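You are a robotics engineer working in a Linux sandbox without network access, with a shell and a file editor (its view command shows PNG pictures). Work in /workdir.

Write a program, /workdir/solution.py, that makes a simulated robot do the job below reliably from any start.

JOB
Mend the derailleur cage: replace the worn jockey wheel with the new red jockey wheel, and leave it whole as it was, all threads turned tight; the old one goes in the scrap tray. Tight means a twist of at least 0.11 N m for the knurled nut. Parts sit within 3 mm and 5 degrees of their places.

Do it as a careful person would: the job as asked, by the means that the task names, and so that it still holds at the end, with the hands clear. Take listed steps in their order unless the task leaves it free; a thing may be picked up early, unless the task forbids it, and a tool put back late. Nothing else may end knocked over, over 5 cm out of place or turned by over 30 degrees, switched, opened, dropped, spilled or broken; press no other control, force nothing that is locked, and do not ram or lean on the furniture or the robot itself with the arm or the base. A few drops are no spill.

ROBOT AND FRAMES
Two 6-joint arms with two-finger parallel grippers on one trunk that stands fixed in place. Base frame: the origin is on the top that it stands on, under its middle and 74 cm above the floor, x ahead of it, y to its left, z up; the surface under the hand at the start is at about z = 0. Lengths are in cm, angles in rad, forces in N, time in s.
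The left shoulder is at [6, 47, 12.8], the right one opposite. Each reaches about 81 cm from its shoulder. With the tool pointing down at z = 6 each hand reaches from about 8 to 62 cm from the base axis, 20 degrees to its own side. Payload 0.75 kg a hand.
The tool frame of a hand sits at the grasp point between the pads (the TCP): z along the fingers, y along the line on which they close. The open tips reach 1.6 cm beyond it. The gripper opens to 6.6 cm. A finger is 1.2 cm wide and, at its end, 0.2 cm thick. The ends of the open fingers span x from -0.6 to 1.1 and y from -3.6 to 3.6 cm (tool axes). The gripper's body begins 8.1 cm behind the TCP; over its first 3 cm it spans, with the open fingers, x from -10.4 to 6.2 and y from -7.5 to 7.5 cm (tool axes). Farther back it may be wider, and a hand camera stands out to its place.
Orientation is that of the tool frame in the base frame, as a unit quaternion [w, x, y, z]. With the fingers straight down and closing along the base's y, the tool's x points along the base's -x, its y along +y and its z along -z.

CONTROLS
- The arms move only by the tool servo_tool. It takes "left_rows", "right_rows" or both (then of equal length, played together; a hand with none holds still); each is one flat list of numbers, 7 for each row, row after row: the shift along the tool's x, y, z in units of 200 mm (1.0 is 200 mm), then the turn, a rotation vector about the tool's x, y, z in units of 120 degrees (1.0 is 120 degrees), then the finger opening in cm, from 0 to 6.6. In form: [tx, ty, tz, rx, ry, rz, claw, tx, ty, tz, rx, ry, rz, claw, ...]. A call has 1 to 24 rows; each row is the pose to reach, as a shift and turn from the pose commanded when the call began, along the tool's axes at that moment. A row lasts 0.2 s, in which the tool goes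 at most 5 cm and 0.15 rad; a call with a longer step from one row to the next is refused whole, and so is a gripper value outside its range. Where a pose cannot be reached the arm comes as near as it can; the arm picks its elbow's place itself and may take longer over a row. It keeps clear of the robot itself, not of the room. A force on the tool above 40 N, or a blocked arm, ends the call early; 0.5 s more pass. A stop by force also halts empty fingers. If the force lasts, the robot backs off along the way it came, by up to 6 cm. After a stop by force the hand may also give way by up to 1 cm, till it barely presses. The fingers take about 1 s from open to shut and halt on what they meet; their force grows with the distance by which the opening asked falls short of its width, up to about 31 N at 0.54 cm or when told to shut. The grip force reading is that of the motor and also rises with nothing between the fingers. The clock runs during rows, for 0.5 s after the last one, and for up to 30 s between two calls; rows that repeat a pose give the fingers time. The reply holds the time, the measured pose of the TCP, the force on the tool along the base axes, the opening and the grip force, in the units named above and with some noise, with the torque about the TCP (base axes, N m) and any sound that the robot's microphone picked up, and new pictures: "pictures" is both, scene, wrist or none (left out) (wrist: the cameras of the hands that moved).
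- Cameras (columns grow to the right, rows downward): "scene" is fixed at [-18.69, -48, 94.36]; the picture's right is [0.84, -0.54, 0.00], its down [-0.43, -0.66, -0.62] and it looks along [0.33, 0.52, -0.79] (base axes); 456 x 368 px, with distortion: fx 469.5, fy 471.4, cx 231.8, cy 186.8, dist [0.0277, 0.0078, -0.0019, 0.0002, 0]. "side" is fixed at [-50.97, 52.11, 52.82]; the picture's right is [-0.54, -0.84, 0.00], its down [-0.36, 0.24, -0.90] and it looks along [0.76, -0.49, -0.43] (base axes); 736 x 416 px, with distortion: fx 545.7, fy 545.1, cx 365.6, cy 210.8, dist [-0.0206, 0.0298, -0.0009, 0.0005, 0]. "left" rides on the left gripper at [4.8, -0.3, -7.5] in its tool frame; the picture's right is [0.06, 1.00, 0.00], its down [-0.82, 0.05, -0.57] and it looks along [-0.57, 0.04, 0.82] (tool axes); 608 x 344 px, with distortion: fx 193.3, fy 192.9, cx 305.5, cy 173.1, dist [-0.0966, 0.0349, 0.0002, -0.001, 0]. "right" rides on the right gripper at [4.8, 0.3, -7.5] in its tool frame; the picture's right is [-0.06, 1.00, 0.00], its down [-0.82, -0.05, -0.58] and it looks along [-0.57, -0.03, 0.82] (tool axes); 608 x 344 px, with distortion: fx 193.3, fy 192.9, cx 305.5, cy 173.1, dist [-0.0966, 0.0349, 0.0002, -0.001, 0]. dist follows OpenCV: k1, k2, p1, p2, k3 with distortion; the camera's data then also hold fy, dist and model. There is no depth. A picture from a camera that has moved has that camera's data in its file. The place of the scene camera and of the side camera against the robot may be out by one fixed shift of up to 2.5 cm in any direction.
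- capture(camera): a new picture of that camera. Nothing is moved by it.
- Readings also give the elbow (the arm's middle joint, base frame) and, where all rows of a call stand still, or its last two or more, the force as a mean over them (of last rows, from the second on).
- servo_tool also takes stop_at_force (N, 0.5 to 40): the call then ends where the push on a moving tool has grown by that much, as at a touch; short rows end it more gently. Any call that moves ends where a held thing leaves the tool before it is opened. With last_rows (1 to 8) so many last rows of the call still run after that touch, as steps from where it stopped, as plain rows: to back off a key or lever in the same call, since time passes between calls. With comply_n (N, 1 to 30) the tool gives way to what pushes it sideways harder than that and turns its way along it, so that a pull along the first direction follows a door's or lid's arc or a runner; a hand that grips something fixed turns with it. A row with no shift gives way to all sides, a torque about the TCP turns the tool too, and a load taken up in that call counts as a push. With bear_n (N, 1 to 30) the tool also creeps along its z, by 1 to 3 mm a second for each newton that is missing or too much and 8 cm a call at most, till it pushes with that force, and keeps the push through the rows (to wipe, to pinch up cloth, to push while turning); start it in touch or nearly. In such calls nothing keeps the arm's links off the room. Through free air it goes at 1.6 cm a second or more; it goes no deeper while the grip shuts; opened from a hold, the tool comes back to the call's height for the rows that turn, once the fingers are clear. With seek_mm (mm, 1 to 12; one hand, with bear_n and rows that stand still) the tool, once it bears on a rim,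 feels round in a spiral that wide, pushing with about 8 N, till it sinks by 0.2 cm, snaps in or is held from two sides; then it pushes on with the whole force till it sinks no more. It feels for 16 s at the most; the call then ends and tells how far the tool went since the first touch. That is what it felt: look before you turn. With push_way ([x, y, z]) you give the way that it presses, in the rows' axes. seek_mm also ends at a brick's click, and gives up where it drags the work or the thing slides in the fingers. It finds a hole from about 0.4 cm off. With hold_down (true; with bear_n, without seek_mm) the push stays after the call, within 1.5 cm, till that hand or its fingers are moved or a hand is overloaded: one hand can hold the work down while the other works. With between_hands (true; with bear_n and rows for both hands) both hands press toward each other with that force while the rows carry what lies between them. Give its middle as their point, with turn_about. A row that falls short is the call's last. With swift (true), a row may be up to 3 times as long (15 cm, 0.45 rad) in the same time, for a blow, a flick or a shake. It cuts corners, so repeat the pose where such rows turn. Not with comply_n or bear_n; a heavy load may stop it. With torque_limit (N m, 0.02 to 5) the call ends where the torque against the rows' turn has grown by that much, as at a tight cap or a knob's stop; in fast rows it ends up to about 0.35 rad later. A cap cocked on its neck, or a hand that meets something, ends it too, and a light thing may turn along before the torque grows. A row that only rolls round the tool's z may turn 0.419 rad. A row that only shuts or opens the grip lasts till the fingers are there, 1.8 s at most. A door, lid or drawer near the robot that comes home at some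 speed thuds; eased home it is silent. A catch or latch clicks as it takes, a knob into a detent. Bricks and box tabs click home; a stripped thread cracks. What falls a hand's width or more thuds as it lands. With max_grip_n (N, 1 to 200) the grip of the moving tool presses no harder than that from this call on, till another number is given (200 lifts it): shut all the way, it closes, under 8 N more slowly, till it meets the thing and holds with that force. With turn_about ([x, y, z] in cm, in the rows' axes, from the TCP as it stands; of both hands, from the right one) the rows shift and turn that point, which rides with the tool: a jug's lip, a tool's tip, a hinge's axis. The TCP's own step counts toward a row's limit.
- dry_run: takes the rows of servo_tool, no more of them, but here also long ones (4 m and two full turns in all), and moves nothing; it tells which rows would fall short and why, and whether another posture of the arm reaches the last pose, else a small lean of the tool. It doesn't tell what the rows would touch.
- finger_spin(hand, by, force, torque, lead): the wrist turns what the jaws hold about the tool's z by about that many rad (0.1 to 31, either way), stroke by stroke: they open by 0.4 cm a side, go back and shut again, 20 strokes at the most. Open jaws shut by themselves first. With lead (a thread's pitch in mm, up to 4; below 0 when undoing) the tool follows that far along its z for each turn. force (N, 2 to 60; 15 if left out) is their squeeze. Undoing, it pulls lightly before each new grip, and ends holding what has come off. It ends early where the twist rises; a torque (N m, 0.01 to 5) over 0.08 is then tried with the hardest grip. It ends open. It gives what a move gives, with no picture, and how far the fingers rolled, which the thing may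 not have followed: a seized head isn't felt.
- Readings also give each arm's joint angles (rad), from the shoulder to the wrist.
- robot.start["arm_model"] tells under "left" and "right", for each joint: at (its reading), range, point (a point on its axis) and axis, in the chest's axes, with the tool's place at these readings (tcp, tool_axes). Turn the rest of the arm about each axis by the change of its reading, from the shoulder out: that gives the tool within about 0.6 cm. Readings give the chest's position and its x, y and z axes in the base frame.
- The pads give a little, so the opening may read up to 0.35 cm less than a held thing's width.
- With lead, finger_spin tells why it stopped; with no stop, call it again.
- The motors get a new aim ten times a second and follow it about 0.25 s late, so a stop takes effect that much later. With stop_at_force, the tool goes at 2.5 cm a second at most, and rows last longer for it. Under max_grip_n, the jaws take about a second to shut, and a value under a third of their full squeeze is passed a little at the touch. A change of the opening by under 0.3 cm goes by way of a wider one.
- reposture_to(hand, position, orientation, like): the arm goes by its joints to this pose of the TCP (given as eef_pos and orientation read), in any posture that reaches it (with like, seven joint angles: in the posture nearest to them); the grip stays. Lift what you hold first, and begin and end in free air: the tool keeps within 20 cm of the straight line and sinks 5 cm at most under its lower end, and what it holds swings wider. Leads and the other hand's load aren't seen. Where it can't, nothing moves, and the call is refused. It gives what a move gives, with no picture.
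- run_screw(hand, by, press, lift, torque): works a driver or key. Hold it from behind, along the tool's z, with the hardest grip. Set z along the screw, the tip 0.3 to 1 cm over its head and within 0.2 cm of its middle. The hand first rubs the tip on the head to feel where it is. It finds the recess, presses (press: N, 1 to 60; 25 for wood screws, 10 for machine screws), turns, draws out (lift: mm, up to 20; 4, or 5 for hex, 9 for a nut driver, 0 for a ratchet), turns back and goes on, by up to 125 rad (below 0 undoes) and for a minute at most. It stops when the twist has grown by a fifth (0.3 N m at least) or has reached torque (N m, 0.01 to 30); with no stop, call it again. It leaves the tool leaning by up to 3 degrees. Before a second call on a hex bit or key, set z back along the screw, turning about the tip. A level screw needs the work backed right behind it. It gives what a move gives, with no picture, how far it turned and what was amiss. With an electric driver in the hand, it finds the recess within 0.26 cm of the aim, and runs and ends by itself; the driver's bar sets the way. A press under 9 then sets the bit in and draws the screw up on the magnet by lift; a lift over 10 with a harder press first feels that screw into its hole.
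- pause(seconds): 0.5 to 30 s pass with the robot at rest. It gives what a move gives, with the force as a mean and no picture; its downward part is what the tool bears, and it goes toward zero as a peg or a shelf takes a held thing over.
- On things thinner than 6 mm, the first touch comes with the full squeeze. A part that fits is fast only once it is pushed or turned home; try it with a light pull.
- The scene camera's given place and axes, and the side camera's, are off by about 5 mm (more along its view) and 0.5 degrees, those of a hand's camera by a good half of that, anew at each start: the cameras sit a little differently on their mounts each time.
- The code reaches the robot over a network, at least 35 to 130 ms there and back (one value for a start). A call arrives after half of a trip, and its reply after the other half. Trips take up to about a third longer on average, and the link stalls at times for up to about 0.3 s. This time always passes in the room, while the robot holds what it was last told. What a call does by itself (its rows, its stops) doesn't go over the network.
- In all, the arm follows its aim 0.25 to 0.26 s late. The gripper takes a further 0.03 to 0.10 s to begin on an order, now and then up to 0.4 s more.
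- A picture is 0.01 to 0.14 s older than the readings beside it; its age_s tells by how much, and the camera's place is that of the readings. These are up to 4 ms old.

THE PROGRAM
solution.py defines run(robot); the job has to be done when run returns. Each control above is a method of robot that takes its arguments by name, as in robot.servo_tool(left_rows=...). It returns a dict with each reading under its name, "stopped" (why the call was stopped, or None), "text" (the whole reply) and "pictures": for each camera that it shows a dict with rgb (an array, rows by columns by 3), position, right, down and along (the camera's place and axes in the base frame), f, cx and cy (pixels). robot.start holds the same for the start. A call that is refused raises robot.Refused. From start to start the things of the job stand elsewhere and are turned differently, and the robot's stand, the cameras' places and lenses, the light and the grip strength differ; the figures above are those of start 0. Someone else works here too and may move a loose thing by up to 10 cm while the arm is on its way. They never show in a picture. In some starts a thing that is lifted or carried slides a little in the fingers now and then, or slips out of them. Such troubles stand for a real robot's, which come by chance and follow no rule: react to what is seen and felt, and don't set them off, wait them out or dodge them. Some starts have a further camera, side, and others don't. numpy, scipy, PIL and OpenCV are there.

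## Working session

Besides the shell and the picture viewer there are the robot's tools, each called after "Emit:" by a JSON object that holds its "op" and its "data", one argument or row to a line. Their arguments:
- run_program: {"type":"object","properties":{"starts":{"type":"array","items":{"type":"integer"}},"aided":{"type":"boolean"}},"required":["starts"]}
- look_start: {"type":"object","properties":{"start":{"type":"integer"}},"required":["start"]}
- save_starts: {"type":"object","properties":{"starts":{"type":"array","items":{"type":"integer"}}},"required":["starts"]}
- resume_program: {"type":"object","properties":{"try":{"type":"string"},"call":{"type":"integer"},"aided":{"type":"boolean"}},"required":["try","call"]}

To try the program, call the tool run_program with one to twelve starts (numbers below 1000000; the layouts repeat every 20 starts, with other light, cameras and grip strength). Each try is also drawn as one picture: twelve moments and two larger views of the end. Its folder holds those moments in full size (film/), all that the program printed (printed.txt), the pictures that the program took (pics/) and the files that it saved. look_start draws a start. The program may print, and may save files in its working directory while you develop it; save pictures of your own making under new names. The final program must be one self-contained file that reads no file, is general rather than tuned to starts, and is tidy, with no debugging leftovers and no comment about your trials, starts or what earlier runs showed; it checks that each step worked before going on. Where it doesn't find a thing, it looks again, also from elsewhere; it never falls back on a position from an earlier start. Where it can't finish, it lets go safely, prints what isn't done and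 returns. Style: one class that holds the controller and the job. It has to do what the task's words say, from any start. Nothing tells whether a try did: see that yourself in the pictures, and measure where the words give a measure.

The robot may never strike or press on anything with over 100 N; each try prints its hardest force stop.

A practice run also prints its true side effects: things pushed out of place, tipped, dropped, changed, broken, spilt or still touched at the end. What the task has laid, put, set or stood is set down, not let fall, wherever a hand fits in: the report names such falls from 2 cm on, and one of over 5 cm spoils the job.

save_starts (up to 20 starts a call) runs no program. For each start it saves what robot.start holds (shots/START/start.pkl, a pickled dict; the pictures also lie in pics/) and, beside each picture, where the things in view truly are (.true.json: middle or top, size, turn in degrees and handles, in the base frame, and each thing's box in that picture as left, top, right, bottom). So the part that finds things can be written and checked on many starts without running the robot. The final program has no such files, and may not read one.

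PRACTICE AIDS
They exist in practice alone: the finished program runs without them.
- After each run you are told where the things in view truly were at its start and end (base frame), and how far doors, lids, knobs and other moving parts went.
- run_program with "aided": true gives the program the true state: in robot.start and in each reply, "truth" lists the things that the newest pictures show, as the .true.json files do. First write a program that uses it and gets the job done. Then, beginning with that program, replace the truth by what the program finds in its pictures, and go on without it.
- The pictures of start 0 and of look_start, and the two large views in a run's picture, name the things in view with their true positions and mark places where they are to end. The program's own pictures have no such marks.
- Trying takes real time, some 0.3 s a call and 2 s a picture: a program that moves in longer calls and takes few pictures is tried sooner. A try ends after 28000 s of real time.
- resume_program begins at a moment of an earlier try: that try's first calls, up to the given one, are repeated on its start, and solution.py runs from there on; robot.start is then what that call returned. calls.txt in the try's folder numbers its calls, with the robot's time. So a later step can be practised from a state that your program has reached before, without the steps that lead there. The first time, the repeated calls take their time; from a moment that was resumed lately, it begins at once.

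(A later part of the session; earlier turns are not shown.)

```bash
cd /workdir; ls runs; cut -c1-175 runs/003*/printed.txt
```

```text
002_start0
003_start0
003_start11
003_start13
003_start4
003_start5
003_start7
1  right t 2.0 pos [ 20.23 -47.08  26.26] err [ 0.23 -0.11  0.26] rerr [ 0.11 -0.92 -0.11] F [1.0, 0.3, 1.3] M [-0.01, -0.02, 0.0] w 6.6 g 0.0
2  right t 4.8 pos [ 16.18 -18.69  17.57] err [ 0.18 -0.69 -0.43] rerr [-1.49 -0.57  0.  ] F [-0.9, -2.1, -1.7] M [-0.03, 0.02, 0.03] w 6.6 g 0.2
3 fing right t 5.9 pos [ 16.18 -18.59  17.53] err [ 0.18 -0.59 -0.47] rerr [-1.38 -0.57  0.  ] F [-0.3, -2.2, -0.6] M [-0.03, 0.03, 0.06] w 6.6 g 0.0
4 fing right t 7.3 pos [ 16.16 -18.52  17.57] err [ 0.16 -0.52 -0.43] rerr [-1.15 -0.57 -0.11] F [-0.5, -2.1, -0.6] M [-0.07, -0.03, 0.0] w 4.99 g 0.1
5 fing right t 8.7 pos [ 16.17 -18.5   17.59] err [ 0.17 -0.5  -0.41] rerr [-1.26 -0.8  -0.11] F [-0.3, -1.1, -0.5] M [-0.02, 0.01, 0.03] w 3.49 g 0.0
6 fing right t 10.1 pos [ 16.12 -18.45  17.57] err [ 0.12 -0.45 -0.43] rerr [-1.15 -0.57 -0.11] F [-1.2, -2.2, -1.4] M [0.02, -0.04, 0.02] w 1.99 g 0.2
7 fing right t 11.4 pos [ 16.16 -18.38  17.6 ] err [ 0.16 -0.38 -0.4 ] rerr [-1.03 -0.69 -0.11] F [0.9, -0.9, -0.1] M [0.0, 0.0, 0.0] w 0.79 g 0.1
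8  right t 13.4 pos [15.23 -2.37 17.2 ] err [ 0.23 -0.37 -0.8 ] rerr [-1.26 -0.73  0.34] F [-0.8, -4.5, -0.3] M [0.02, -0.02, 0.04] w 6.6 g 0.1
9 roll right t 14.8 pos [15.37 -2.08 12.71] err [ 0.37 -0.08 -0.29] rerr [-0.52 -1.05  0.09] F [-0.1, 0.5, 1.4] M [-0.02, 0.02, 0.04] w 6.6 g 0.1
10 roll right t 16.6 pos [15.25 -2.13 12.47] err [ 0.25 -0.13 -0.53] rerr [-0.69 -0.92 -0.34] F [0.6, 1.5, 0.1] M [-0.03, 0.01, -0.02] w 6.6 g 0.0
11 roll right t 18.4 pos [15.22 -2.17 12.37] err [ 0.22 -0.17 -0.63] rerr [-0.71 -0.9  -0.45] F [1.4, 1.8, 0.9] M [-0.03, -0.01, -0.02] w 6.6 g 0.0
12 roll right t 20.1 pos [15.29 -2.31 12.35] err [ 0.29 -0.31 -0.65] rerr [-1.12 -1.04 -0.67] F [-0.2, -2.6, -0.3] M [0.03, 0.03, -0.03] w 6.6 g 0.1
13 roll right t 21.9 pos [15.23 -2.18 12.34] err [ 0.23 -0.18 -0.66] rerr [-0.89 -0.89 -0.4 ] F [0.3, 1.5, 0.6] M [0.03, -0.01, -0.03] w 6.6 g 0.0
14 roll right t 23.7 pos [15.29 -2.25 12.32] err [ 0.29 -0.25 -0.68] rerr [-1.08 -0.96 -0.26] F [0.0, -0.7, -0.4] M [0.01, -0.04, -0.02] w 6.6 g 0.2
15 roll right t 26.3 pos [15.2  -2.34 12.32] err [ 0.2  -0.34 -0.68] rerr [-1.39 -0.8   0.41] F [-0.2, -3.2, -1.2] M [0.02, -0.02, 0.09] w 6.6 g 0.1
16 roll right t 28.9 pos [15.29 -2.33 12.32] err [ 0.29 -0.33 -0.68] rerr [-1.26 -1.03  0.23] F [-0.7, -3.5, -0.9] M [0.02, -0.06, 0.01] w 6.6 g 0.0
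17 pose right t 30.2 pos [12.42 -4.23 10.22] err [ 0.42 -0.03 -1.28] rerr [-1.83 -1.03  0.23] F [0.2, 5.4, 0.0] M [-0.03, -0.01, 0.06] w 6.6 g 0.0
18 pose right t 31.8 pos [12.63  3.73 10.47] err [ 0.63 -0.47 -1.03] rerr [-1.6  -1.15  0.11] F [-1.1, -6.2, -0.6] M [0.05, -0.04, 0.01] w 6.6 g 0.0
19 pose right t 35.2 pos [12.46  3.82 10.46] err [ 0.46 -0.38 -1.04] rerr [-1.38 -1.05 -0.65] F [-0.1, -1.3, -0.4] M [-0.01, 0.0, -0.02] w 6.6 g 0.0
20 pose right t 36.6 pos [12.06  0.17 13.45] err [ 0.06  0.17 -1.55] rerr [-1.7  -1.05  0.  ] F [1.1, 5.7, -0.4] M [0.04, 0.03, -0.03] w 6.6 g 0.1
21 pose right t 38.0 pos [12.04 -4.2  10.28] err [ 0.04  0.   -1.22] rerr [-1.78 -0.97  0.  ] F [-0.7, 4.7, 0.7] M [-0.08, 0.05, -0.08] w 6.6 g 0.1
22 pose right t 39.5 pos [ 16.18 -10.12  10.7 ] err [ 0.18 -0.12 -0.8 ] rerr [-1.64 -0.9   0.08] F [0.9, 3.5, 0.0] M [-0.05, 0.0, -0.01] w 6.6 g 0.0
23 pose right t 41.3 pos [ 16.21 -19.99   7.68] err [ 0.21  0.01 -0.32] rerr [-0.97 -0.65  0.16] F [1.0, 2.9, -0.6] M [-0.01, 0.05, -0.05] w 6.6 g 0.1
24 pose right t 42.9 pos [ 20.16 -26.02   7.92] err [ 0.16 -0.02 -0.08] rerr [-0.81 -0.65  0.  ] F [0.7, 2.9, 0.2] M [-0.03, 0.04, -0.03] w 6.6 g 0.0
25 pose right t 44.7 pos [  8.39 -26.08   7.84] err [ 0.39 -0.08 -0.16] rerr [-0.73 -1.05  0.16] F [0.6, 2.0, 0.3] M [0.03, 0.0, 0.02] w 6.6 g 0.1
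26 pose right t 48.1 pos [ 16.04 -18.69   7.49] err [ 0.04 -0.69 -0.51] rerr [-1.15 -0.8   0.34] F [-1.5, -2.5, -0.4] M [-0.03, -0.05, 0.02] w 6.6 g 0.1
27 pose right t 50.2 pos [ 15.92 -16.49  13.54] err [-0.08 -0.49 -0.46] rerr [-1.49 -0.69  0.18] F [-2.0, -2.5, -0.4] M [0.06, -0.04, -0.03] w 6.6 g 0.0
28 pose right t 52.7 pos [20.25 -0.25 13.12] err [ 0.25 -0.25 -0.88] rerr [-1.43 -0.71  0.18] F [-0.7, -5.4, -0.2] M [0.03, 0.04, 0.01] w 6.6 g 0.1
29 pose right t 54.3 pos [15.91 -3.93 18.71] err [-0.09  0.07 -1.29] rerr [-1.95 -0.69  0.23] F [1.2, 5.1, 1.6] M [-0.05, 0.0, -0.05] w 6.6 g 0.0
30 step right t 55.9 pos [13.3  -4.23 11.91] err [ 0.3  -0.03 -0.59] rerr [-1.15 -0.92  0.23] F [0.2, 2.0, 1.4] M [-0.01, 0.01, 0.05] w 6.6 g 0.0
31 pause right t 57.5 pos [13.29 -4.25 11.88] err [ 0.29 -0.05 -0.62] rerr [-1.26 -0.92  0.23] F [0.3, 2.5, -0.1] M [0.01, -0.01, 0.05] w 6.6 g 0.1
32 pause right t 59.0 pos [13.29 -4.27 11.86] err [ 0.29 -0.07 -0.64] rerr [-1.26 -0.92  0.23] F [0.6, 1.0, 0.8] M [-0.03, 0.04, 0.02] w 6.6 g 0.1
33 pause right t 60.6 pos [13.28 -4.28 11.86] err [ 0.28 -0.08 -0.64] rerr [-1.26 -0.92  0.23] F [-0.2, 0.5, 0.7] M [-0.04, 0.02, 0.05] w 6.6 g 0.2
34 pause right t 62.1 pos [13.28 -4.3  11.85] err [ 0.28 -0.1  -0.65] rerr [-1.26 -0.92  0.23] F [-0.1, 0.8, 0.7] M [-0.04, 0.01, 0.01] w 6.6 g 0.0
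35 pause right t 63.7 pos [13.27 -4.31 11.83] err [ 0.27 -0.11 -0.67] rerr [-1.26 -0.92  0.23] F [0.2, 0.4, 1.0] M [-0.04, 0.04, 0.01] w 6.6 g 0.2
36 pause right t 65.3 pos [13.27 -4.32 11.82] err [ 0.27 -0.12 -0.68] rerr [-1.26 -0.92  0.23] F [0.1, 0.6, 0.3] M [0.0, 0.03, 0.01] w 6.6 g 0.1
37 step0+1 right t 66.0 pos [13.27 -4.3  11.82] err [ 0.07 -0.1  -0.68] rerr [-1.26 -0.92  0.23] F [-0.1, -1.1, 0.4] M [-0.05, 0.02, 0.02] w 6.6 g 0.0
38 step0+1 right t 66.8 pos [13.37 -4.33 11.82] err [-0.03 -0.13 -0.68] rerr [-1.26 -0.92  0.11] F [0.4, -1.2, 0.6] M [0.01, 0.04, -0.03] w 6.6 g 0.0
39 step0+1 right t 67.5 pos [13.6  -4.35 11.81] err [ 0.   -0.15 -0.69] rerr [-1.15 -0.92  0.  ] F [-0.1, -1.1, 1.2] M [-0.04, 0.05, -0.05] w 6.6 g 0.2
40 step0+1 right t 68.3 pos [13.77 -4.4  11.8 ] err [-0.03 -0.2  -0.7 ] rerr [-1.26 -0.92  0.  ] F [1.4, -0.1, 1.0] M [-0.03, 0.0, -0.04] w 6.6 g 0.1
41 step0+1 right t 69.1 pos [13.98 -4.44 11.79] err [-0.02 -0.24 -0.71] rerr [-1.26 -0.92  0.  ] F [0.5, -0.1, -0.3] M [0.03, -0.02, -0.06] w 6.6 g 0.1
42 step0+1 right t 69.9 pos [14.23 -4.5  11.81] err [ 0.03 -0.3  -0.69] rerr [-1.26 -0.92  0.  ] F [-1.2, -2.3, -1.1] M [0.02, 0.01, -0.04] w 6.6 g 0.1
43 step0-1 right t 70.7 pos [14.24 -4.48 11.81] err [ 0.24 -0.28 -0.69] rerr [-1.26 -0.92  0.  ] F [0.4, 0.0, 0.1] M [-0.01, -0.01, -0.01] w 6.6 g 0.0
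44 step0-1 right t 71.4 pos [14.19 -4.45 11.81] err [ 0.39 -0.25 -0.69] rerr [-1.15 -0.92  0.11] F [0.8, 0.7, -0.3] M [-0.02, 0.02, 0.01] w 6.6 g 0.0
45 step0-1 right t 72.2 pos [13.98 -4.41 11.8 ] err [ 0.38 -0.21 -0.7 ] rerr [-1.15 -0.92  0.11] F [0.4, 1.1, 1.8] M [-0.04, 0.03, 0.03] w 6.6 g 0.1
46 step0-1 right t 73.0 pos [13.9  -4.39 11.77] err [ 0.5  -0.19 -0.73] rerr [-1.15 -0.92  0.  ] F [0.0, 1.8, 1.4] M [0.0, -0.02, 0.07] w 6.6 g 0.1
47 step0-1 right t 73.7 pos [13.64 -4.36 11.77] err [ 0.44 -0.16 -0.73] rerr [-1.15 -0.92  0.11] F [0.9, 2.2, 0.2] M [0.0, 0.01, 0.04] w 6.6 g 0.1
48 step0-1 right t 74.5 pos [13.36 -4.29 11.76] err [ 0.36 -0.09 -0.74] rerr [-1.15 -0.92  0.11] F [1.3, 2.5, 0.1] M [-0.02, 0.0, 0.04] w 6.6 g 0.1
49 step0-1 right t 75.3 pos [13.14 -4.29 11.76] err [ 0.34 -0.09 -0.74] rerr [-1.15 -0.92  0.11] F [1.0, 2.7, 0.1] M [-0.03, -0.03, 0.01] w 6.6 g 0.0
50 step0-1 right t 76.0 pos [12.96 -4.3  11.68] err [ 0.36 -0.1  -0.82] rerr [-1.26 -0.92  0.11] F [-0.3, 2.6, 0.6] M [-0.07, -0.01, 0.01] w 6.6 g 0.0
51 step0-1 right t 76.8 pos [12.8  -4.33 11.56] err [ 0.4  -0.13 -0.94] rerr [-1.38 -0.92  0.11] F [0.8, 2.9, 0.6] M [-0.05, 0.01, 0.08] w 6.6 g 0.1
52 step0-1 right t 77.6 pos [12.61 -4.34 11.58] err [ 0.41 -0.14 -0.92] rerr [-1.49 -0.92  0.11] F [1.2, 2.5, -0.2] M [0.02, 0.0, 0.05] w 6.6 g 0.0
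53 step0+1 right t 78.3 pos [12.61 -4.34 11.58] err [ 0.21 -0.14 -0.92] rerr [-1.49 -0.92  0.11] F [0.2, 1.2, -0.9] M [0.05, 0.01, -0.02] w 6.6 g 0.0
54 step0+1 right t 79.1 pos [12.61 -4.35 11.58] err [ 0.01 -0.15 -0.92] rerr [-1.49 -0.92  0.11] F [-0.7, 1.8, 0.6] M [0.04, 0.05, 0.0] w 6.6 g 0.0
55 step0+1 right t 79.9 pos [12.83 -4.39 11.56] err [ 0.03 -0.19 -0.94] rerr [-1.49 -0.92  0.11] F [-0.3, -0.2, -0.8] M [0.04, 0.0, -0.06] w 6.6 g 0.1
56 step0+1 right t 80.7 pos [13.02 -4.44 11.56] err [ 0.02 -0.24 -0.94] rerr [-1.49 -0.92  0.11] F [0.2, 0.9, -1.1] M [0.04, 0.0, -0.03] w 6.6 g 0.0
57 step1+1 right t 81.5 pos [13.02 -4.49 11.57] err [ 0.02 -0.49 -0.93] rerr [-1.6  -0.92  0.11] F [-0.7, -2.3, -0.1] M [0.03, 0.0, -0.03] w 6.6 g 0.0
58 step1+1 right t 82.3 pos [13.08 -4.31 11.66] err [ 0.08 -0.51 -0.84] rerr [-1.6  -0.92  0.11] F [-1.9, -3.1, -1.0] M [0.05, 0.03, 0.01] w 6.6 g 0.1
59 step1+1 right t 83.1 pos [13.09 -4.12 11.7 ] err [ 0.09 -0.52 -0.8 ] rerr [-1.49 -0.92  0.11] F [-1.7, -3.4, -1.6] M [0.03, 0.02, -0.03] w 6.6 g 0.1
60 step1+1 right t 83.8 pos [13.15 -3.91 11.65] err [ 0.15 -0.51 -0.85] rerr [-1.6  -0.92  0.11] F [-0.7, -3.7, -0.3] M [0.07, -0.02, 0.01] w 6.6 g 0.1
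61 step1+1 right t 84.6 pos [13.16 -3.73 11.67] err [ 0.16 -0.53 -0.83] rerr [-1.49 -0.92  0.11] F [-0.2, -4.3, -0.5] M [0.04, -0.01, 0.02] w 6.6 g 0.0
62 step1+1 right t 85.4 pos [13.19 -3.55 11.61] err [ 0.19 -0.55 -0.89] rerr [-1.49 -0.92  0.11] F [-0.7, -3.1, -0.7] M [0.05, 0.0, -0.01] w 6.6 g 0.0
63 step1-1 right t 86.1 pos [13.2  -3.51 11.61] err [ 0.2  -0.31 -0.89] rerr [-1.38 -0.92  0.11] F [-1.0, 0.2, 1.1] M [-0.05, 0.05, -0.02] w 6.6 g 0.1
64 step1-1 right t 86.9 pos [13.19 -3.51 11.6 ] err [ 0.19 -0.11 -0.9 ] rerr [-1.38 -0.92  0.11] F [0.1, 2.6, 0.8] M [-0.03, -0.03, -0.04] w 6.6 g 0.0
65 step1-1 right t 87.7 pos [13.17 -3.65 11.39] err [ 0.17 -0.05 -1.11] rerr [-1.72 -0.92  0.11] F [0.3, 4.2, 0.2] M [-0.02, 0.0, 0.01] w 6.6 g 0.0
66 step1-1 right t 88.5 pos [13.14 -3.82 11.25] err [ 0.14 -0.02 -1.25] rerr [-2.06 -0.8   0.11] F [1.6, 5.4, 0.4] M [-0.02, 0.05, -0.02] w 6.6 g 0.1
67 step1-1 right t 89.2 pos [13.12 -4.06 11.26] err [ 0.12 -0.06 -1.24] rerr [-1.83 -0.8   0.11] F [0.6, 3.6, 0.1] M [-0.02, -0.01, 0.0] w 6.6 g 0.0
68 step1-1 right t 90.0 pos [13.06 -4.28 11.29] err [ 0.06 -0.08 -1.21] rerr [-1.83 -0.8   0.11] F [0.8, 4.9, 0.2] M [-0.03, 0.01, -0.02] w 6.6 g 0.1
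69 step1-1 right t 90.8 pos [13.05 -4.46 11.31] err [ 0.05 -0.06 -1.19] rerr [-1.83 -0.8   0.11] F [0.6, 4.9, 0.7] M [-0.01, 0.0, -0.02] w 6.6 g 0.2
70 step1-1 right t 91.6 pos [13.04 -4.69 11.33] err [ 0.04 -0.09 -1.17] rerr [-1.83 -0.8   0.11] F [0.0, 4.1, -1.0] M [-0.06, 0.01, -0.04] w 6.6 g 0.1
71 step1-1 right t 92.3 pos [13.02 -4.85 11.4 ] err [ 0.02 -0.05 -1.1 ] rerr [-1.83 -0.8   0.11] F [0.1, 3.1, -0.9] M [-0.03, 0.02, -0.05] w 6.6 g 0.0
72 step1-1 right t 93.1 pos [12.99 -5.08 11.38] err [-0.01 -0.08 -1.12] rerr [-1.83 -0.8   0.11] F [1.5, 4.2, 0.5] M [-0.07, 0.01, 0.0] w 6.6 g 0.0
73 step1+1 right t 93.9 pos [12.99 -5.14 11.36] err [-0.01 -0.34 -1.14] rerr [-1.83 -0.8   0.11] F [-0.7, 1.1, 0.1] M [0.02, 0.0, -0.01] w 6.6 g 0.0
74 step1+1 right t 94.7 pos [13.   -5.06 11.46] err [ 0.   -0.46 -1.04] rerr [-1.83 -0.8   0.11] F [-0.4, -2.3, -1.6] M [-0.01, 0.03, -0.04] w 6.6 g 0.1
75 step1+1 right t 95.4 pos [13.05 -4.88 11.67] err [ 0.05 -0.48 -0.83] rerr [-1.38 -0.92  0.11] F [-0.2, -3.9, -0.4] M [0.08, -0.01, 0.0] w 6.6 g 0.1
76 step1+1 right t 96.2 pos [13.08 -4.73 11.67] err [ 0.08 -0.53 -0.83] rerr [-1.38 -0.92  0.11] F [-1.5, -3.4, 0.0] M [0.02, 0.0, 0.0] w 6.6 g 0.1
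77 step2+1 right t 97.0 pos [13.07 -4.7  11.77] err [ 0.07 -0.5  -0.93] rerr [-1.49 -0.92  0.11] F [-1.1, -3.7, -1.7] M [0.04, 0.02, 0.0] w 6.6 g 0.0
78 step2+1 right t 97.7 pos [13.08 -4.72 11.93] err [ 0.08 -0.52 -0.97] rerr [-1.72 -0.92  0.11] F [0.0, -3.2, -1.5] M [0.03, -0.02, 0.04] w 6.6 g 0.1
79 step2+1 right t 98.5 pos [13.08 -4.71 12.1 ] err [ 0.08 -0.51 -1.  ] rerr [-1.83 -0.8   0.11] F [-0.3, -3.0, -1.0] M [0.03, -0.01, -0.02] w 6.6 g 0.0
80 step2+1 right t 99.3 pos [13.12 -4.72 12.21] err [ 0.12 -0.52 -1.09] rerr [-1.83 -0.8   0.11] F [-0.9, -2.3, -1.6] M [0.05, 0.0, -0.03] w 6.6 g 0.0
81 step2+1 right t 100.0 pos [13.07 -4.68 12.38] err [ 0.07 -0.48 -1.12] rerr [-1.83 -0.8   0.11] F [0.1, -2.5, -0.5] M [0.05, 0.02, 0.04] w 6.6 g 0.0
82 step2+1 right t 100.8 pos [13.1  -4.64 12.55] err [ 0.1  -0.44 -1.15] rerr [-1.95 -0.8   0.11] F [0.0, -3.1, -1.2] M [0.05, 0.04, -0.01] w 6.6 g 0.0
83 step2-1 right t 101.6 pos [13.1  -4.58 12.62] err [ 0.1  -0.38 -0.88] rerr [-1.83 -0.8   0.11] F [-0.9, -2.3, -1.0] M [-0.04, 0.01, 0.01] w 6.6 g 0.1
84 step2-1 right t 102.3 pos [13.12 -4.41 12.6 ] err [ 0.12 -0.21 -0.7 ] rerr [-1.26 -0.92  0.11] F [-0.3, -1.3, 0.0] M [-0.04, 0.0, -0.01] w 6.6 g 0.0
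85 step2-1 right t 103.1 pos [13.15 -4.29 12.59] err [ 0.15 -0.09 -0.51] rerr [-1.03 -1.03  0.11] F [0.5, -0.6, 1.1] M [0.01, 0.0, -0.03] w 6.6 g 0.0
86 step2-1 right t 103.9 pos [13.17 -4.26 12.45] err [ 0.17 -0.06 -0.45] rerr [-0.8  -1.03  0.11] F [-0.2, 1.5, 1.4] M [-0.04, 0.02, -0.07] w 6.6 g 0.2
87 step2-1 right t 104.7 pos [13.19 -4.24 12.38] err [ 0.19 -0.04 -0.32] rerr [-0.8  -1.03  0.11] F [0.0, -0.1, 1.1] M [-0.07, 0.03, -0.02] w 6.6 g 0.0
88 step2-1 right t 105.5 pos [13.16 -4.25 12.22] err [ 0.16 -0.05 -0.28] rerr [-0.69 -1.03  0.11] F [0.0, 0.1, 1.6] M [-0.03, 0.0, -0.01] w 6.6 g 0.1
89 step2-1 right t 106.2 pos [13.17 -4.24 12.01] err [ 0.17 -0.04 -0.29] rerr [-0.57 -1.03  0.11] F [-0.4, 0.3, 1.6] M [-0.04, 0.05, -0.01] w 6.6 g 0.2
90 step2-1 right t 107.0 pos [13.17 -4.22 11.91] err [ 0.17 -0.02 -0.19] rerr [-0.57 -1.03  0.11] F [0.0, 0.6, 1.3] M [-0.05, -0.01, -0.04] w 6.6 g 0.0
91 step2-1 right t 107.8 pos [13.21 -4.23 11.61] err [ 0.21 -0.03 -0.29] rerr [-0.69 -1.03  0.11] F [1.0, 0.8, 0.6] M [-0.08, 0.04, 0.0] w 6.6 g 0.1
92 step2-1 right t 108.5 pos [13.17 -4.27 11.36] err [ 0.17 -0.07 -0.34] rerr [-0.69 -1.03  0.11] F [-0.2, -0.4, 2.0] M [-0.04, 0.01, -0.02] w 6.6 g 0.1
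93 step2+1 right t 109.3 pos [13.17 -4.31 11.35] err [ 0.17 -0.11 -0.55] rerr [-0.8  -1.03  0.11] F [-0.4, 1.3, 1.4] M [0.04, 0.03, 0.0] w 6.6 g 0.0
94 step2+1 right t 110.1 pos [13.13 -4.46 11.37] err [ 0.13 -0.26 -0.73] rerr [-1.26 -0.92  0.11] F [-0.5, -0.6, -0.1] M [0.03, 0.01, 0.0] w 6.6 g 0.0
95 step2+1 right t 110.8 pos [13.16 -4.6  11.37] err [ 0.16 -0.4  -0.93] rerr [-1.6  -0.92  0.11] F [-0.3, -1.2, -0.7] M [0.05, -0.01, -0.02] w 6.6 g 0.1
96 step2+1 right t 111.6 pos [13.11 -4.69 11.37] err [ 0.11 -0.49 -1.13] rerr [-1.83 -0.8   0.11] F [0.4, -2.6, -0.8] M [0.02, 0.01, -0.05] w 6.6 g 0.1
97  right t 114.2 pos [ 18.04 -29.79  19.79] err [ 0.04  0.21 -0.21] rerr [-0.57 -0.8   0.  ] F [0.3, 2.2, 1.6] M [0.06, 0.04, -0.03] w 6.6 g 0.0
98  left t 116.0 pos [20.1  37.46 26.14] err [0.1  0.   0.14] rerr [-0.34 -0.57  0.23] F [0.6, -0.6, 2.2] M [-0.01, -0.01, -0.04] w 6.6 g 0.1
99  left t 118.1 pos [16.09 18.47 17.72] err [ 0.09  0.47 -0.28] rerr [ 0.8  -0.34  0.  ] F [-0.3, 2.4, -1.3] M [0.03, 0.06, -0.04] w 6.6 g 0.0
100 fing left t 119.3 pos [16.11 18.36 17.73] err [ 0.11  0.36 -0.27] rerr [ 0.8  -0.46  0.  ] F [0.4, 3.0, -1.6] M [0.04, 0.04, -0.04] w 6.6 g 0.1
< truncated lines 109-617 >
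...11.36] err [ 0.21  0.01 -0.14] rerr [-0.32 -0.81 -0.16] F [-0.1, 1.2, 1.6] M [-0.04, 0.06, -0.07] w 6.56 g 0.0
20 pose right t 34.4 pos [11.77 -4.57 14.39] err [-0.23  0.43 -0.61] rerr [-0.73 -0.73  0.16] F [-0.8, 5.0, 0.5] M [0.03, 0.04, -0.02] w 6.56 g 0.1
21 pose right t 35.8 pos [12.03 -8.92 11.11] err [ 0.03  0.28 -0.39] rerr [-0.73 -0.73  0.  ] F [-0.1, 3.8, 0.2] M [-0.03, -0.02, -0.05] w 6.56 g 0.1
22 pose right t 37.3 pos [ 16.12 -14.73  11.3 ] err [ 0.12  0.27 -0.2 ] rerr [-0.59 -0.48 -0.12] F [0.6, 3.1, -0.5] M [-0.09, 0.02, -0.03] w 6.56 g 0.1
23 pose right t 39.1 pos [ 15.97 -24.84   8.1 ] err [-0.03  0.16  0.1 ] rerr [ 0.08 -0.73  0.  ] F [0.4, 2.8, -0.3] M [0.0, 0.07, -0.03] w 6.56 g 0.1
24 pose right t 40.7 pos [ 20.19 -30.64   8.05] err [0.19 0.36 0.05] rerr [ 0.32 -0.65  0.16] F [0.4, 2.5, 0.8] M [0.0, -0.06, -0.05] w 6.56 g 0.0
25 pose right t 42.5 pos [  8.18 -30.73   7.73] err [ 0.18  0.27 -0.27] rerr [ 0.41 -0.89  0.16] F [0.1, 2.0, 0.5] M [0.01, 0.01, -0.01] w 6.56 g 0.0
26 pose right t 45.8 pos [ 15.78 -23.34   7.86] err [-0.22 -0.34 -0.14] rerr [-0.23 -0.23  0.69] F [-1.3, -2.0, -0.6] M [-0.08, -0.01, 0.04] w 6.56 g 0.0
27 pose right t 48.0 pos [ 15.9  -21.3   13.88] err [-0.1  -0.3  -0.12] rerr [-0.25 -0.42 -0.03] F [-1.7, -2.8, 0.2] M [0.03, -0.06, -0.06] w 6.56 g 0.1
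28 pose right t 50.4 pos [20.28 -5.43 13.82] err [ 0.28 -0.43 -0.18] rerr [-0.03 -0.39 -0.09] F [-0.7, -3.7, -1.6] M [0.06, 0.03, 0.01] w 6.56 g 0.0
29 pose right t 52.0 pos [16.05 -8.89 19.53] err [ 0.05  0.11 -0.47] rerr [-0.57 -0.46 -0.11] F [-0.1, 2.0, 0.5] M [0.06, -0.03, -0.02] w 6.56 g 0.1
30 step right t 53.6 pos [13.16 -8.97 12.85] err [0.16 0.23 0.35] rerr [ 0.34 -0.57  0.23] F [0.2, 0.8, 1.3] M [-0.02, 0.02, 0.05] w 6.56 g 0.1
31 pause right t 55.1 pos [13.15 -8.99 12.81] err [0.15 0.21 0.31] rerr [ 0.34 -0.57  0.23] F [1.6, -0.1, 1.3] M [-0.06, 0.0, 0.06] w 6.56 g 0.1
32 pause right t 56.7 pos [13.13 -8.99 12.8 ] err [0.13 0.21 0.3 ] rerr [ 0.23 -0.57  0.23] F [-0.2, 0.6, 2.2] M [-0.02, 0.04, 0.05] w 6.56 g 0.2
33 pause right t 58.2 pos [13.12 -9.   12.77] err [0.12 0.2  0.27] rerr [ 0.23 -0.57  0.23] F [0.2, 1.1, 0.8] M [-0.06, -0.02, 0.02] w 6.56 g 0.1
34 pause right t 59.8 pos [13.12 -9.02 12.71] err [0.12 0.18 0.21] rerr [ 0.11 -0.57  0.23] F [0.1, 0.3, 1.2] M [-0.05, -0.02, 0.03] w 6.56 g 0.0
35 pause right t 61.4 pos [13.12 -9.03 12.69] err [0.12 0.17 0.19] rerr [ 0.11 -0.57  0.23] F [0.5, -0.3, 1.3] M [-0.07, 0.01, 0.03] w 6.56 g 0.1
36 pause right t 63.0 pos [13.11 -9.04 12.67] err [0.11 0.16 0.17] rerr [ 0.11 -0.57  0.23] F [0.1, -0.1, -0.2] M [-0.05, 0.01, 0.03] w 6.56 g 0.1
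37 step0+1 right t 63.8 pos [13.11 -9.04 12.66] err [-0.09  0.16  0.16] rerr [ 0.11 -0.57  0.23] F [-0.4, -1.5, 0.5] M [0.06, 0.01, 0.02] w 6.56 g 0.1
38 step0+1 right t 64.6 pos [13.15 -9.03 12.66] err [-0.25  0.17  0.16] rerr [ 0.11 -0.57  0.11] F [-0.4, 0.6, -0.1] M [-0.03, 0.04, -0.03] w 6.56 g 0.1
39 step0+1 right t 65.3 pos [13.38 -9.11 12.66] err [-0.22  0.09  0.16] rerr [ 0.   -0.57  0.  ] F [-0.2, -0.6, 0.5] M [0.05, -0.01, -0.07] w 6.56 g 0.1
40 step0+1 right t 66.1 pos [13.61 -9.15 12.64] err [-0.19  0.05  0.14] rerr [ 0.   -0.57  0.  ] F [-0.9, -0.5, -0.7] M [0.02, -0.01, -0.06] w 6.56 g 0.0
41 step0+1 right t 66.9 pos [13.82 -9.19 12.63] err [-0.18  0.01  0.13] rerr [ 0.   -0.46  0.  ] F [-0.7, -1.0, -0.3] M [0.01, 0.0, -0.05] w 6.56 g 0.0
42 step0+1 right t 67.6 pos [14.05 -9.22 12.63] err [-0.15 -0.02  0.13] rerr [ 0.   -0.46  0.  ] F [0.0, -1.5, 0.2] M [-0.02, -0.04, -0.01] w 6.56 g 0.0
43 step0-1 right t 68.4 pos [14.06 -9.22 12.62] err [ 0.06 -0.02  0.12] rerr [ 0.   -0.46  0.  ] F [-0.3, -0.6, -0.1] M [0.0, 0.03, -0.01] w 6.56 g 0.0
44 step0-1 right t 69.2 pos [14.06 -9.19 12.61] err [0.26 0.01 0.11] rerr [ 0.11 -0.57  0.  ] F [0.5, -0.5, 0.7] M [-0.05, -0.02, 0.03] w 6.56 g 0.0
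45 step0-1 right t 69.9 pos [13.95 -9.17 12.6 ] err [0.35 0.03 0.1 ] rerr [ 0.11 -0.57  0.11] F [1.1, 0.8, 1.3] M [0.01, -0.04, 0.06] w 6.56 g 0.1
46 step0-1 right t 70.7 pos [13.65 -9.11 12.57] err [0.25 0.09 0.07] rerr [ 0.11 -0.57  0.11] F [0.4, 1.5, 0.7] M [-0.07, 0.01, 0.0] w 6.56 g 0.1
47 step0-1 right t 71.5 pos [13.49 -9.19 12.46] err [ 0.29  0.01 -0.04] rerr [-0.11 -0.46  0.11] F [0.9, 2.3, 1.0] M [-0.03, -0.01, 0.05] w 6.56 g 0.1
48 step0-1 right t 72.2 pos [13.34 -9.18 12.44] err [ 0.34  0.02 -0.06] rerr [-0.11 -0.46  0.11] F [-0.2, 0.4, 0.7] M [0.0, -0.02, 0.01] w 6.56 g 0.0
49 step0-1 right t 73.0 pos [13.25 -9.18 12.44] err [ 0.45  0.02 -0.06] rerr [-0.23 -0.46  0.11] F [0.4, 1.4, 0.1] M [0.01, -0.03, 0.05] w 6.56 g 0.0
50 step0-1 right t 73.8 pos [13.05 -9.16 12.43] err [ 0.45  0.04 -0.07] rerr [-0.23 -0.46  0.  ] F [1.1, 1.9, 0.7] M [0.05, 0.02, 0.02] w 6.56 g 0.1
51 step0-1 right t 74.5 pos [12.78 -9.11 12.42] err [ 0.38  0.09 -0.08] rerr [-0.23 -0.46  0.11] F [0.6, 1.4, 0.6] M [0.0, -0.01, 0.07] w 6.56 g 0.0
52 step0-1 right t 75.3 pos [12.54 -9.08 12.43] err [ 0.34  0.12 -0.07] rerr [-0.23 -0.46  0.11] F [-0.1, 2.6, 1.4] M [0.0, 0.05, 0.03] w 6.56 g 0.1
53 step0+1 right t 76.1 pos [12.52 -9.09 12.42] err [ 0.12  0.11 -0.08] rerr [-0.23 -0.46  0.11] F [0.8, 1.7, 0.4] M [0.0, 0.0, -0.01] w 6.56 g 0.0
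54 step0+1 right t 76.9 pos [12.54 -9.09 12.42] err [-0.06  0.11 -0.08] rerr [-0.23 -0.46  0.11] F [0.2, 1.1, 0.8] M [0.0, 0.02, -0.04] w 6.56 g 0.1
55 step0+1 right t 77.6 pos [12.74 -9.14 12.39] err [-0.06  0.06 -0.11] rerr [-0.23 -0.46  0.  ] F [0.1, -0.2, 0.0] M [0.03, 0.0, -0.06] w 6.56 g 0.0
56 step0+1 right t 78.4 pos [12.97 -9.18 12.39] err [-0.03  0.02 -0.11] rerr [-0.23 -0.46  0.  ] F [-0.3, -0.6, -0.4] M [0.03, -0.04, -0.03] w 6.56 g 0.1
57 step1+1 right t 79.2 pos [12.97 -9.21 12.38] err [-0.03 -0.21 -0.12] rerr [-0.34 -0.46  0.  ] F [-0.5, -2.6, -1.5] M [0.04, 0.02, -0.02] w 6.56 g 0.0
58 step1+1 right t 80.0 pos [12.98 -9.08 12.42] err [-0.02 -0.28 -0.08] rerr [-0.34 -0.46  0.  ] F [0.0, -3.5, -0.7] M [0.05, 0.02, -0.03] w 6.56 g 0.1
59 step1+1 right t 80.7 pos [13.02 -8.92 12.42] err [ 0.02 -0.32 -0.08] rerr [-0.34 -0.46  0.  ] F [-0.9, -3.4, -0.4] M [0.01, -0.01, 0.01] w 6.56 g 0.0
60 step1+1 right t 81.5 pos [13.06 -8.76 12.38] err [ 0.06 -0.36 -0.12] rerr [-0.34 -0.46  0.  ] F [-1.2, -3.5, -1.0] M [0.05, -0.01, -0.02] w 6.56 g 0.0
61 step1+1 right t 82.3 pos [13.08 -8.52 12.35] err [ 0.08 -0.32 -0.15] rerr [-0.34 -0.46  0.  ] F [-0.8, -2.6, -0.3] M [0.05, 0.01, 0.0] w 6.56 g 0.1
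62 step1+1 right t 83.0 pos [13.11 -8.3  12.42] err [ 0.11 -0.3  -0.08] rerr [-0.34 -0.46  0.  ] F [-1.4, -2.8, -1.2] M [0.0, 0.02, 0.02] w 6.56 g 0.1
63 step1-1 right t 84.0 pos [13.11 -8.29 12.43] err [ 0.11 -0.09 -0.07] rerr [-0.34 -0.46  0.  ] F [0.6, -0.2, -0.4] M [0.0, 0.01, 0.01] w 6.56 g 0.0
64 step1-1 right t 84.8 pos [13.11 -8.29 12.43] err [ 0.11  0.11 -0.07] rerr [-0.34 -0.46  0.  ] F [0.4, 1.7, 0.9] M [-0.04, 0.0, 0.0] w 6.56 g 0.0
65 step1-1 right t 85.5 pos [13.09 -8.49 12.15] err [ 0.09  0.11 -0.35] rerr [-0.69 -0.46  0.  ] F [1.1, 4.8, 0.5] M [-0.04, -0.01, -0.03] w 6.56 g 0.0
66 step1-1 right t 86.3 pos [13.07 -8.6  12.08] err [ 0.07  0.2  -0.42] rerr [-0.8  -0.46  0.  ] F [0.0, 3.7, 0.1] M [-0.04, 0.01, -0.05] w 6.56 g 0.1
67 step1-1 right t 87.1 pos [13.05 -8.77 12.17] err [ 0.05  0.23 -0.33] rerr [-0.8  -0.46  0.  ] F [0.6, 4.1, 0.9] M [-0.04, 0.0, -0.04] w 6.56 g 0.2
68 step1-1 right t 87.8 pos [13.07 -8.99 12.21] err [ 0.07  0.21 -0.29] rerr [-0.69 -0.34  0.  ] F [1.3, 3.8, -0.1] M [-0.03, 0.02, -0.04] w 6.56 g 0.1
69 step1-1 right t 88.6 pos [13.02 -9.31 12.2 ] err [ 0.02  0.09 -0.3 ] rerr [-0.69 -0.34  0.  ] F [-0.1, 3.6, -0.6] M [0.0, 0.0, -0.04] w 6.56 g 0.2
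70 step1-1 right t 89.4 pos [13.01 -9.51 12.2 ] err [ 0.01  0.09 -0.3 ] rerr [-0.69 -0.34  0.  ] F [0.2, 3.7, 0.3] M [-0.01, 0.02, -0.04] w 6.56 g 0.0
71 step1-1 right t 90.2 pos [13.05 -9.72 12.12] err [ 0.05  0.08 -0.38] rerr [-0.69 -0.34  0.  ] F [0.1, 3.3, 0.6] M [-0.01, 0.01, -0.04] w 6.56 g 0.2
72 step1-1 right t 90.9 pos [ 13.05 -10.02  12.17] err [ 0.05 -0.02 -0.33] rerr [-0.69 -0.34  0.  ] F [-0.1, 4.1, 0.1] M [-0.01, 0.0, -0.05] w 6.56 g 0.0
73 step1+1 right t 91.7 pos [ 13.05 -10.    12.17] err [ 0.05 -0.2  -0.33] rerr [-0.57 -0.34  0.  ] F [0.2, -0.6, 0.2] M [-0.01, -0.04, -0.02] w 6.56 g 0.1
74 step1+1 right t 92.4 pos [13.05 -9.97 12.21] err [ 0.05 -0.37 -0.29] rerr [-0.57 -0.34  0.  ] F [0.0, -2.0, -1.1] M [0.02, 0.0, 0.0] w 6.56 g 0.0
75 step1+1 right t 93.2 pos [13.07 -9.84 12.39] err [ 0.07 -0.44 -0.11] rerr [-0.34 -0.46  0.  ] F [-1.0, -3.1, -1.7] M [0.03, 0.01, 0.0] w 6.56 g 0.1
76 step1+1 right t 94.0 pos [13.09 -9.64 12.36] err [ 0.09 -0.44 -0.14] rerr [-0.34 -0.46  0.  ] F [-1.0, -4.2, -1.0] M [0.05, 0.01, 0.03] w 6.56 g 0.1
77 step2+1 right t 94.8 pos [13.11 -9.64 12.45] err [ 0.11 -0.44 -0.25] rerr [-0.46 -0.46  0.  ] F [-0.8, -2.6, -1.4] M [0.05, -0.03, 0.01] w 6.56 g 0.1
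78 step2+1 right t 95.5 pos [13.11 -9.63 12.59] err [ 0.11 -0.43 -0.31] rerr [-0.57 -0.46  0.  ] F [-0.6, -2.3, -1.0] M [0.08, -0.01, 0.0] w 6.56 g 0.1
79 step2+1 right t 96.3 pos [13.11 -9.56 12.84] err [ 0.11 -0.36 -0.26] rerr [-0.57 -0.46  0.  ] F [-1.5, -2.3, -0.4] M [0.05, 0.01, -0.01] w 6.56 g 0.0
80 step2+1 right t 97.1 pos [13.1  -9.51 12.98] err [ 0.1  -0.31 -0.32] rerr [-0.57 -0.46  0.  ] F [-0.5, -2.7, -0.7] M [0.03, -0.03, -0.02] w 6.56 g 0.0
81 step2+1 right t 97.8 pos [13.13 -9.48 13.15] err [ 0.13 -0.28 -0.35] rerr [-0.69 -0.46  0.  ] F [-0.6, -2.2, -0.2] M [0.01, -0.01, 0.0] w 6.56 g 0.0
82 step2+1 right t 98.6 pos [13.13 -9.52 13.26] err [ 0.13 -0.32 -0.44] rerr [-0.8  -0.46  0.  ] F [-1.1, -1.7, -0.6] M [0.03, 0.0, 0.04] w 6.56 g 0.0
83 step2-1 right t 99.4 pos [13.13 -9.49 13.28] err [ 0.13 -0.29 -0.22] rerr [-0.8  -0.46  0.  ] F [0.2, -2.2, -1.1] M [-0.06, 0.01, 0.0] w 6.56 g 0.0
84 step2-1 right t 100.2 pos [13.12 -9.35 13.28] err [ 0.12 -0.15 -0.02] rerr [-0.46 -0.46  0.  ] F [0.4, -1.6, 0.6] M [-0.05, 0.0, 0.0] w 6.56 g 0.0
85 step2-1 right t 101.0 pos [13.16 -9.2  13.27] err [0.16 0.   0.17] rerr [ 0.   -0.57  0.  ] F [0.4, 0.3, 1.0] M [-0.06, 0.0, 0.01] w 6.56 g 0.0
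86 step2-1 right t 101.7 pos [13.2  -9.13 13.27] err [0.2  0.07 0.37] rerr [ 0.23 -0.57  0.  ] F [0.1, 1.2, 1.4] M [-0.04, -0.02, -0.01] w 6.56 g 0.1
87 step2-1 right t 102.5 pos [13.19 -9.06 13.17] err [0.19 0.14 0.47] rerr [ 0.34 -0.57  0.  ] F [0.2, 0.5, 0.7] M [-0.03, -0.01, 0.0] w 6.56 g 0.1
88 step2-1 right t 103.3 pos [13.19 -9.07 12.92] err [0.19 0.13 0.42] rerr [ 0.34 -0.57  0.  ] F [0.7, 0.4, 1.9] M [-0.05, -0.02, 0.0] w 6.56 g 0.1
89 step2-1 right t 104.0 pos [13.18 -9.04 12.67] err [0.18 0.16 0.37] rerr [ 0.34 -0.57  0.  ] F [-0.8, 0.7, 1.0] M [-0.04, 0.01, 0.0] w 6.56 g 0.1
90 step2-1 right t 104.8 pos [13.22 -9.01 12.4 ] err [0.22 0.19 0.3 ] rerr [ 0.34 -0.57  0.  ] F [0.2, -0.5, 1.2] M [-0.02, 0.0, 0.0] w 6.56 g 0.0
91 step2-1 right t 105.6 pos [13.18 -9.09 12.23] err [0.18 0.11 0.33] rerr [ 0.34 -0.57  0.  ] F [0.3, 1.2, 1.0] M [-0.05, 0.0, -0.04] w 6.56 g 0.1
92 step2-1 right t 106.3 pos [13.16 -9.17 12.  ] err [0.16 0.03 0.3 ] rerr [ 0.34 -0.57  0.  ] F [0.2, 0.7, 1.3] M [-0.06, -0.01, -0.01] w 6.56 g 0.1
93 step2+1 right t 107.1 pos [13.17 -9.24 12.  ] err [ 0.17 -0.04  0.1 ] rerr [ 0.11 -0.57  0.  ] F [0.4, -0.4, -0.2] M [0.04, -0.08, 0.03] w 6.56 g 0.0
94 step2+1 right t 107.9 pos [13.13 -9.39 12.  ] err [ 0.13 -0.19 -0.1 ] rerr [-0.34 -0.46  0.  ] F [-0.6, -3.1, 0.6] M [0.01, -0.06, 0.0] w 6.56 g 0.1
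95 step2+1 right t 108.7 pos [13.15 -9.49 12.  ] err [ 0.15 -0.29 -0.3 ] rerr [-0.57 -0.46  0.  ] F [-1.0, -2.3, -1.0] M [0.05, 0.03, 0.02] w 6.56 g 0.1
96 step2+1 right t 109.4 pos [13.09 -9.53 12.13] err [ 0.09 -0.33 -0.37] rerr [-0.8  -0.46  0.  ] F [0.2, -1.9, -1.2] M [0.04, -0.02, 0.01] w 6.56 g 0.1
97  right t 111.6 pos [ 18.04 -30.    20.01] err [0.04 0.   0.01] rerr [ 0.34 -0.46 -0.11] F [1.1, 2.4, 1.6] M [0.08, -0.03, -0.04] w 6.56 g 0.1
98  left t 113.2 pos [20.2  14.18 27.29] err [ 0.2   0.1  -0.27] rerr [ 0.34 -0.   -0.23] F [1.9, -2.9, 1.8] M [0.06, 0.0, 0.0] w 6.59 g 0.1
99  left t 114.5 pos [16.02 12.78 18.34] err [ 0.02 -0.22  0.34] rerr [-0.57 -0.57  0.  ] F [0.0, -0.3, 0.9] M [0.01, 0.02, 0.01] w 6.59 g 0.1
100 fing left t 115.7 pos [16.03 12.78 18.28] err [ 0.03 -0.22  0.28] rerr [-0.46 -0.57  0.11] F [0.8, -0.7, 1.9] M [-0.03, 0.04, -0.02] w 6.59 g 0.0
101 fing left t 117.5 pos [16.02 12.79 18.24] err [ 0.02 -0.21  0.24] rerr [-0.57 -0.57  0.  ] F [0.1, -0.2, -0.1] M [-0.01, -0.03, -0.01] w 5.0 g 0.1
102 fing left t 118.8 pos [16.03 12.8  18.2 ] err [ 0.03 -0.2   0.2 ] rerr [-0.46 -0.57  0.  ] F [-0.2, 0.4, 0.8] M [-0.01, -0.03, -0.06] w 3.51 g 0.2
103 fing left t 120.2 pos [16.01 12.84 18.19] err [ 0.01 -0.16  0.19] rerr [-0.34 -0.46  0.  ] F [-0.4, 1.1, -0.3] M [-0.02, -0.01, -0.02] w 2.0 g 0.1
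104 fing left t 121.6 pos [16.02 12.77 18.16] err [ 0.02 -0.23  0.16] rerr [-0.46 -0.57  0.  ] F [-0.1, -2.1, 0.8] M [0.07, -0.01, -0.05] w 0.81 g 0.1
105  left t 123.4 pos [15.08 -2.9  18.02] err [0.08 0.1  0.02] rerr [ 0.45 -0.35 -0.2 ] F [-0.5, 4.4, -2.0] M [0.02, 0.02, -0.05] w 6.59 g 0.0
106 roll left t 124.7 pos [15.13 -3.24 13.39] err [ 0.13 -0.24  0.39] rerr [-0.1  -0.5  -0.09] F [1.1, -1.2, 1.7] M [0.04, 0.04, -0.03] w 6.59 g 0.0
107 roll left t 126.5 pos [15.1  -3.12 12.92] err [ 0.1  -0.12 -0.08] rerr [ 0.23 -0.34  0.34] F [0.5, -1.0, 1.1] M [0.0, 0.02, 0.04] w 6.59 g 0.1
108 roll left t 128.3 pos [15.09 -3.05 12.79] err [ 0.09 -0.05 -0.21] rerr [ 0.38 -0.34  0.45] F [0.6, -0.3, 0.6] M [-0.01, -0.01, 0.04] w 6.59 g 0.1
109 roll left t 130.1 pos [15.09 -3.05 12.61] err [ 0.09 -0.05 -0.39] rerr [ 0.44 -0.39  0.41] F [1.4, -2.4, 0.6] M [0.05, -0.03, 0.04] w 6.59 g 0.2
110 roll left t 131.8 pos [15.08 -3.01 12.61] err [ 0.08 -0.01 -0.39] rerr [ 0.49 -0.32  0.08] F [-1.3, 0.8, 0.0] M [0.0, 0.01, 0.07] w 6.59 g 0.1
111 roll left t 133.6 pos [15.07 -3.02 12.62] err [ 0.07 -0.02 -0.38] rerr [ 0.43 -0.28  0.51] F [0.3, -2.4, 0.6] M [0.04, 0.04, 0.03] w 6.59 g 0.0
112 roll left t 136.2 pos [15.11 -2.93 12.57] err [ 0.11  0.07 -0.43] rerr [ 0.69 -0.4  -0.26] F [0.1, -0.2, -0.4] M [0.07, 0.06, -0.03] w 6.59 g 0.1
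113 roll left t 138.8 pos [15.15 -2.92 12.75] err [ 0.15  0.08 -0.25] rerr [ 0.69 -0.57 -0.23] F [0.4, 1.3, -0.2] M [-0.01, 0.03, -0.02] w 6.59 g 0.0
114 pose left t 140.3 pos [12.16 -9.32 11.44] err [ 0.16 -0.12 -0.06] rerr [ 0.46 -0.69 -0.23] F [-0.2, 6.7, -1.7] M [-0.04, 0.04, -0.03] w 6.59 g 0.0
115 pose left t 143.7 pos [12.2  -9.22 10.17] err [ 0.2  -0.02 -1.33] rerr [ 1.3  -0.65  0.32] F [1.1, -6.9, 0.2] M [0.0, 0.05, 0.0] w 6.59 g 0.1
116 pose left t 146.9 pos [11.84 22.64 11.33] err [-0.16 -0.36 -0.17] rerr [ 0.   -0.65 -0.16] F [-0.2, -4.1, 0.0] M [0.04, 0.01, 0.04] w 6.59 g 0.0
117 pose left t 150.3 pos [12.05 22.98 11.39] err [ 0.05 -0.02 -0.11] rerr [ 0.11 -0.46 -0.46] F [0.3, -1.7, -0.1] M [-0.05, -0.03, -0.03] w 6.59 g 0.0
118  left t 151.8 pos [17.67 29.89 19.55] err [-0.33 -0.11 -0.45] rerr [0.23 0.   0.  ] F [0.0, -1.3, -2.0] M [-0.05, -0.04, -0.03] w 6.59 g 0.1
```

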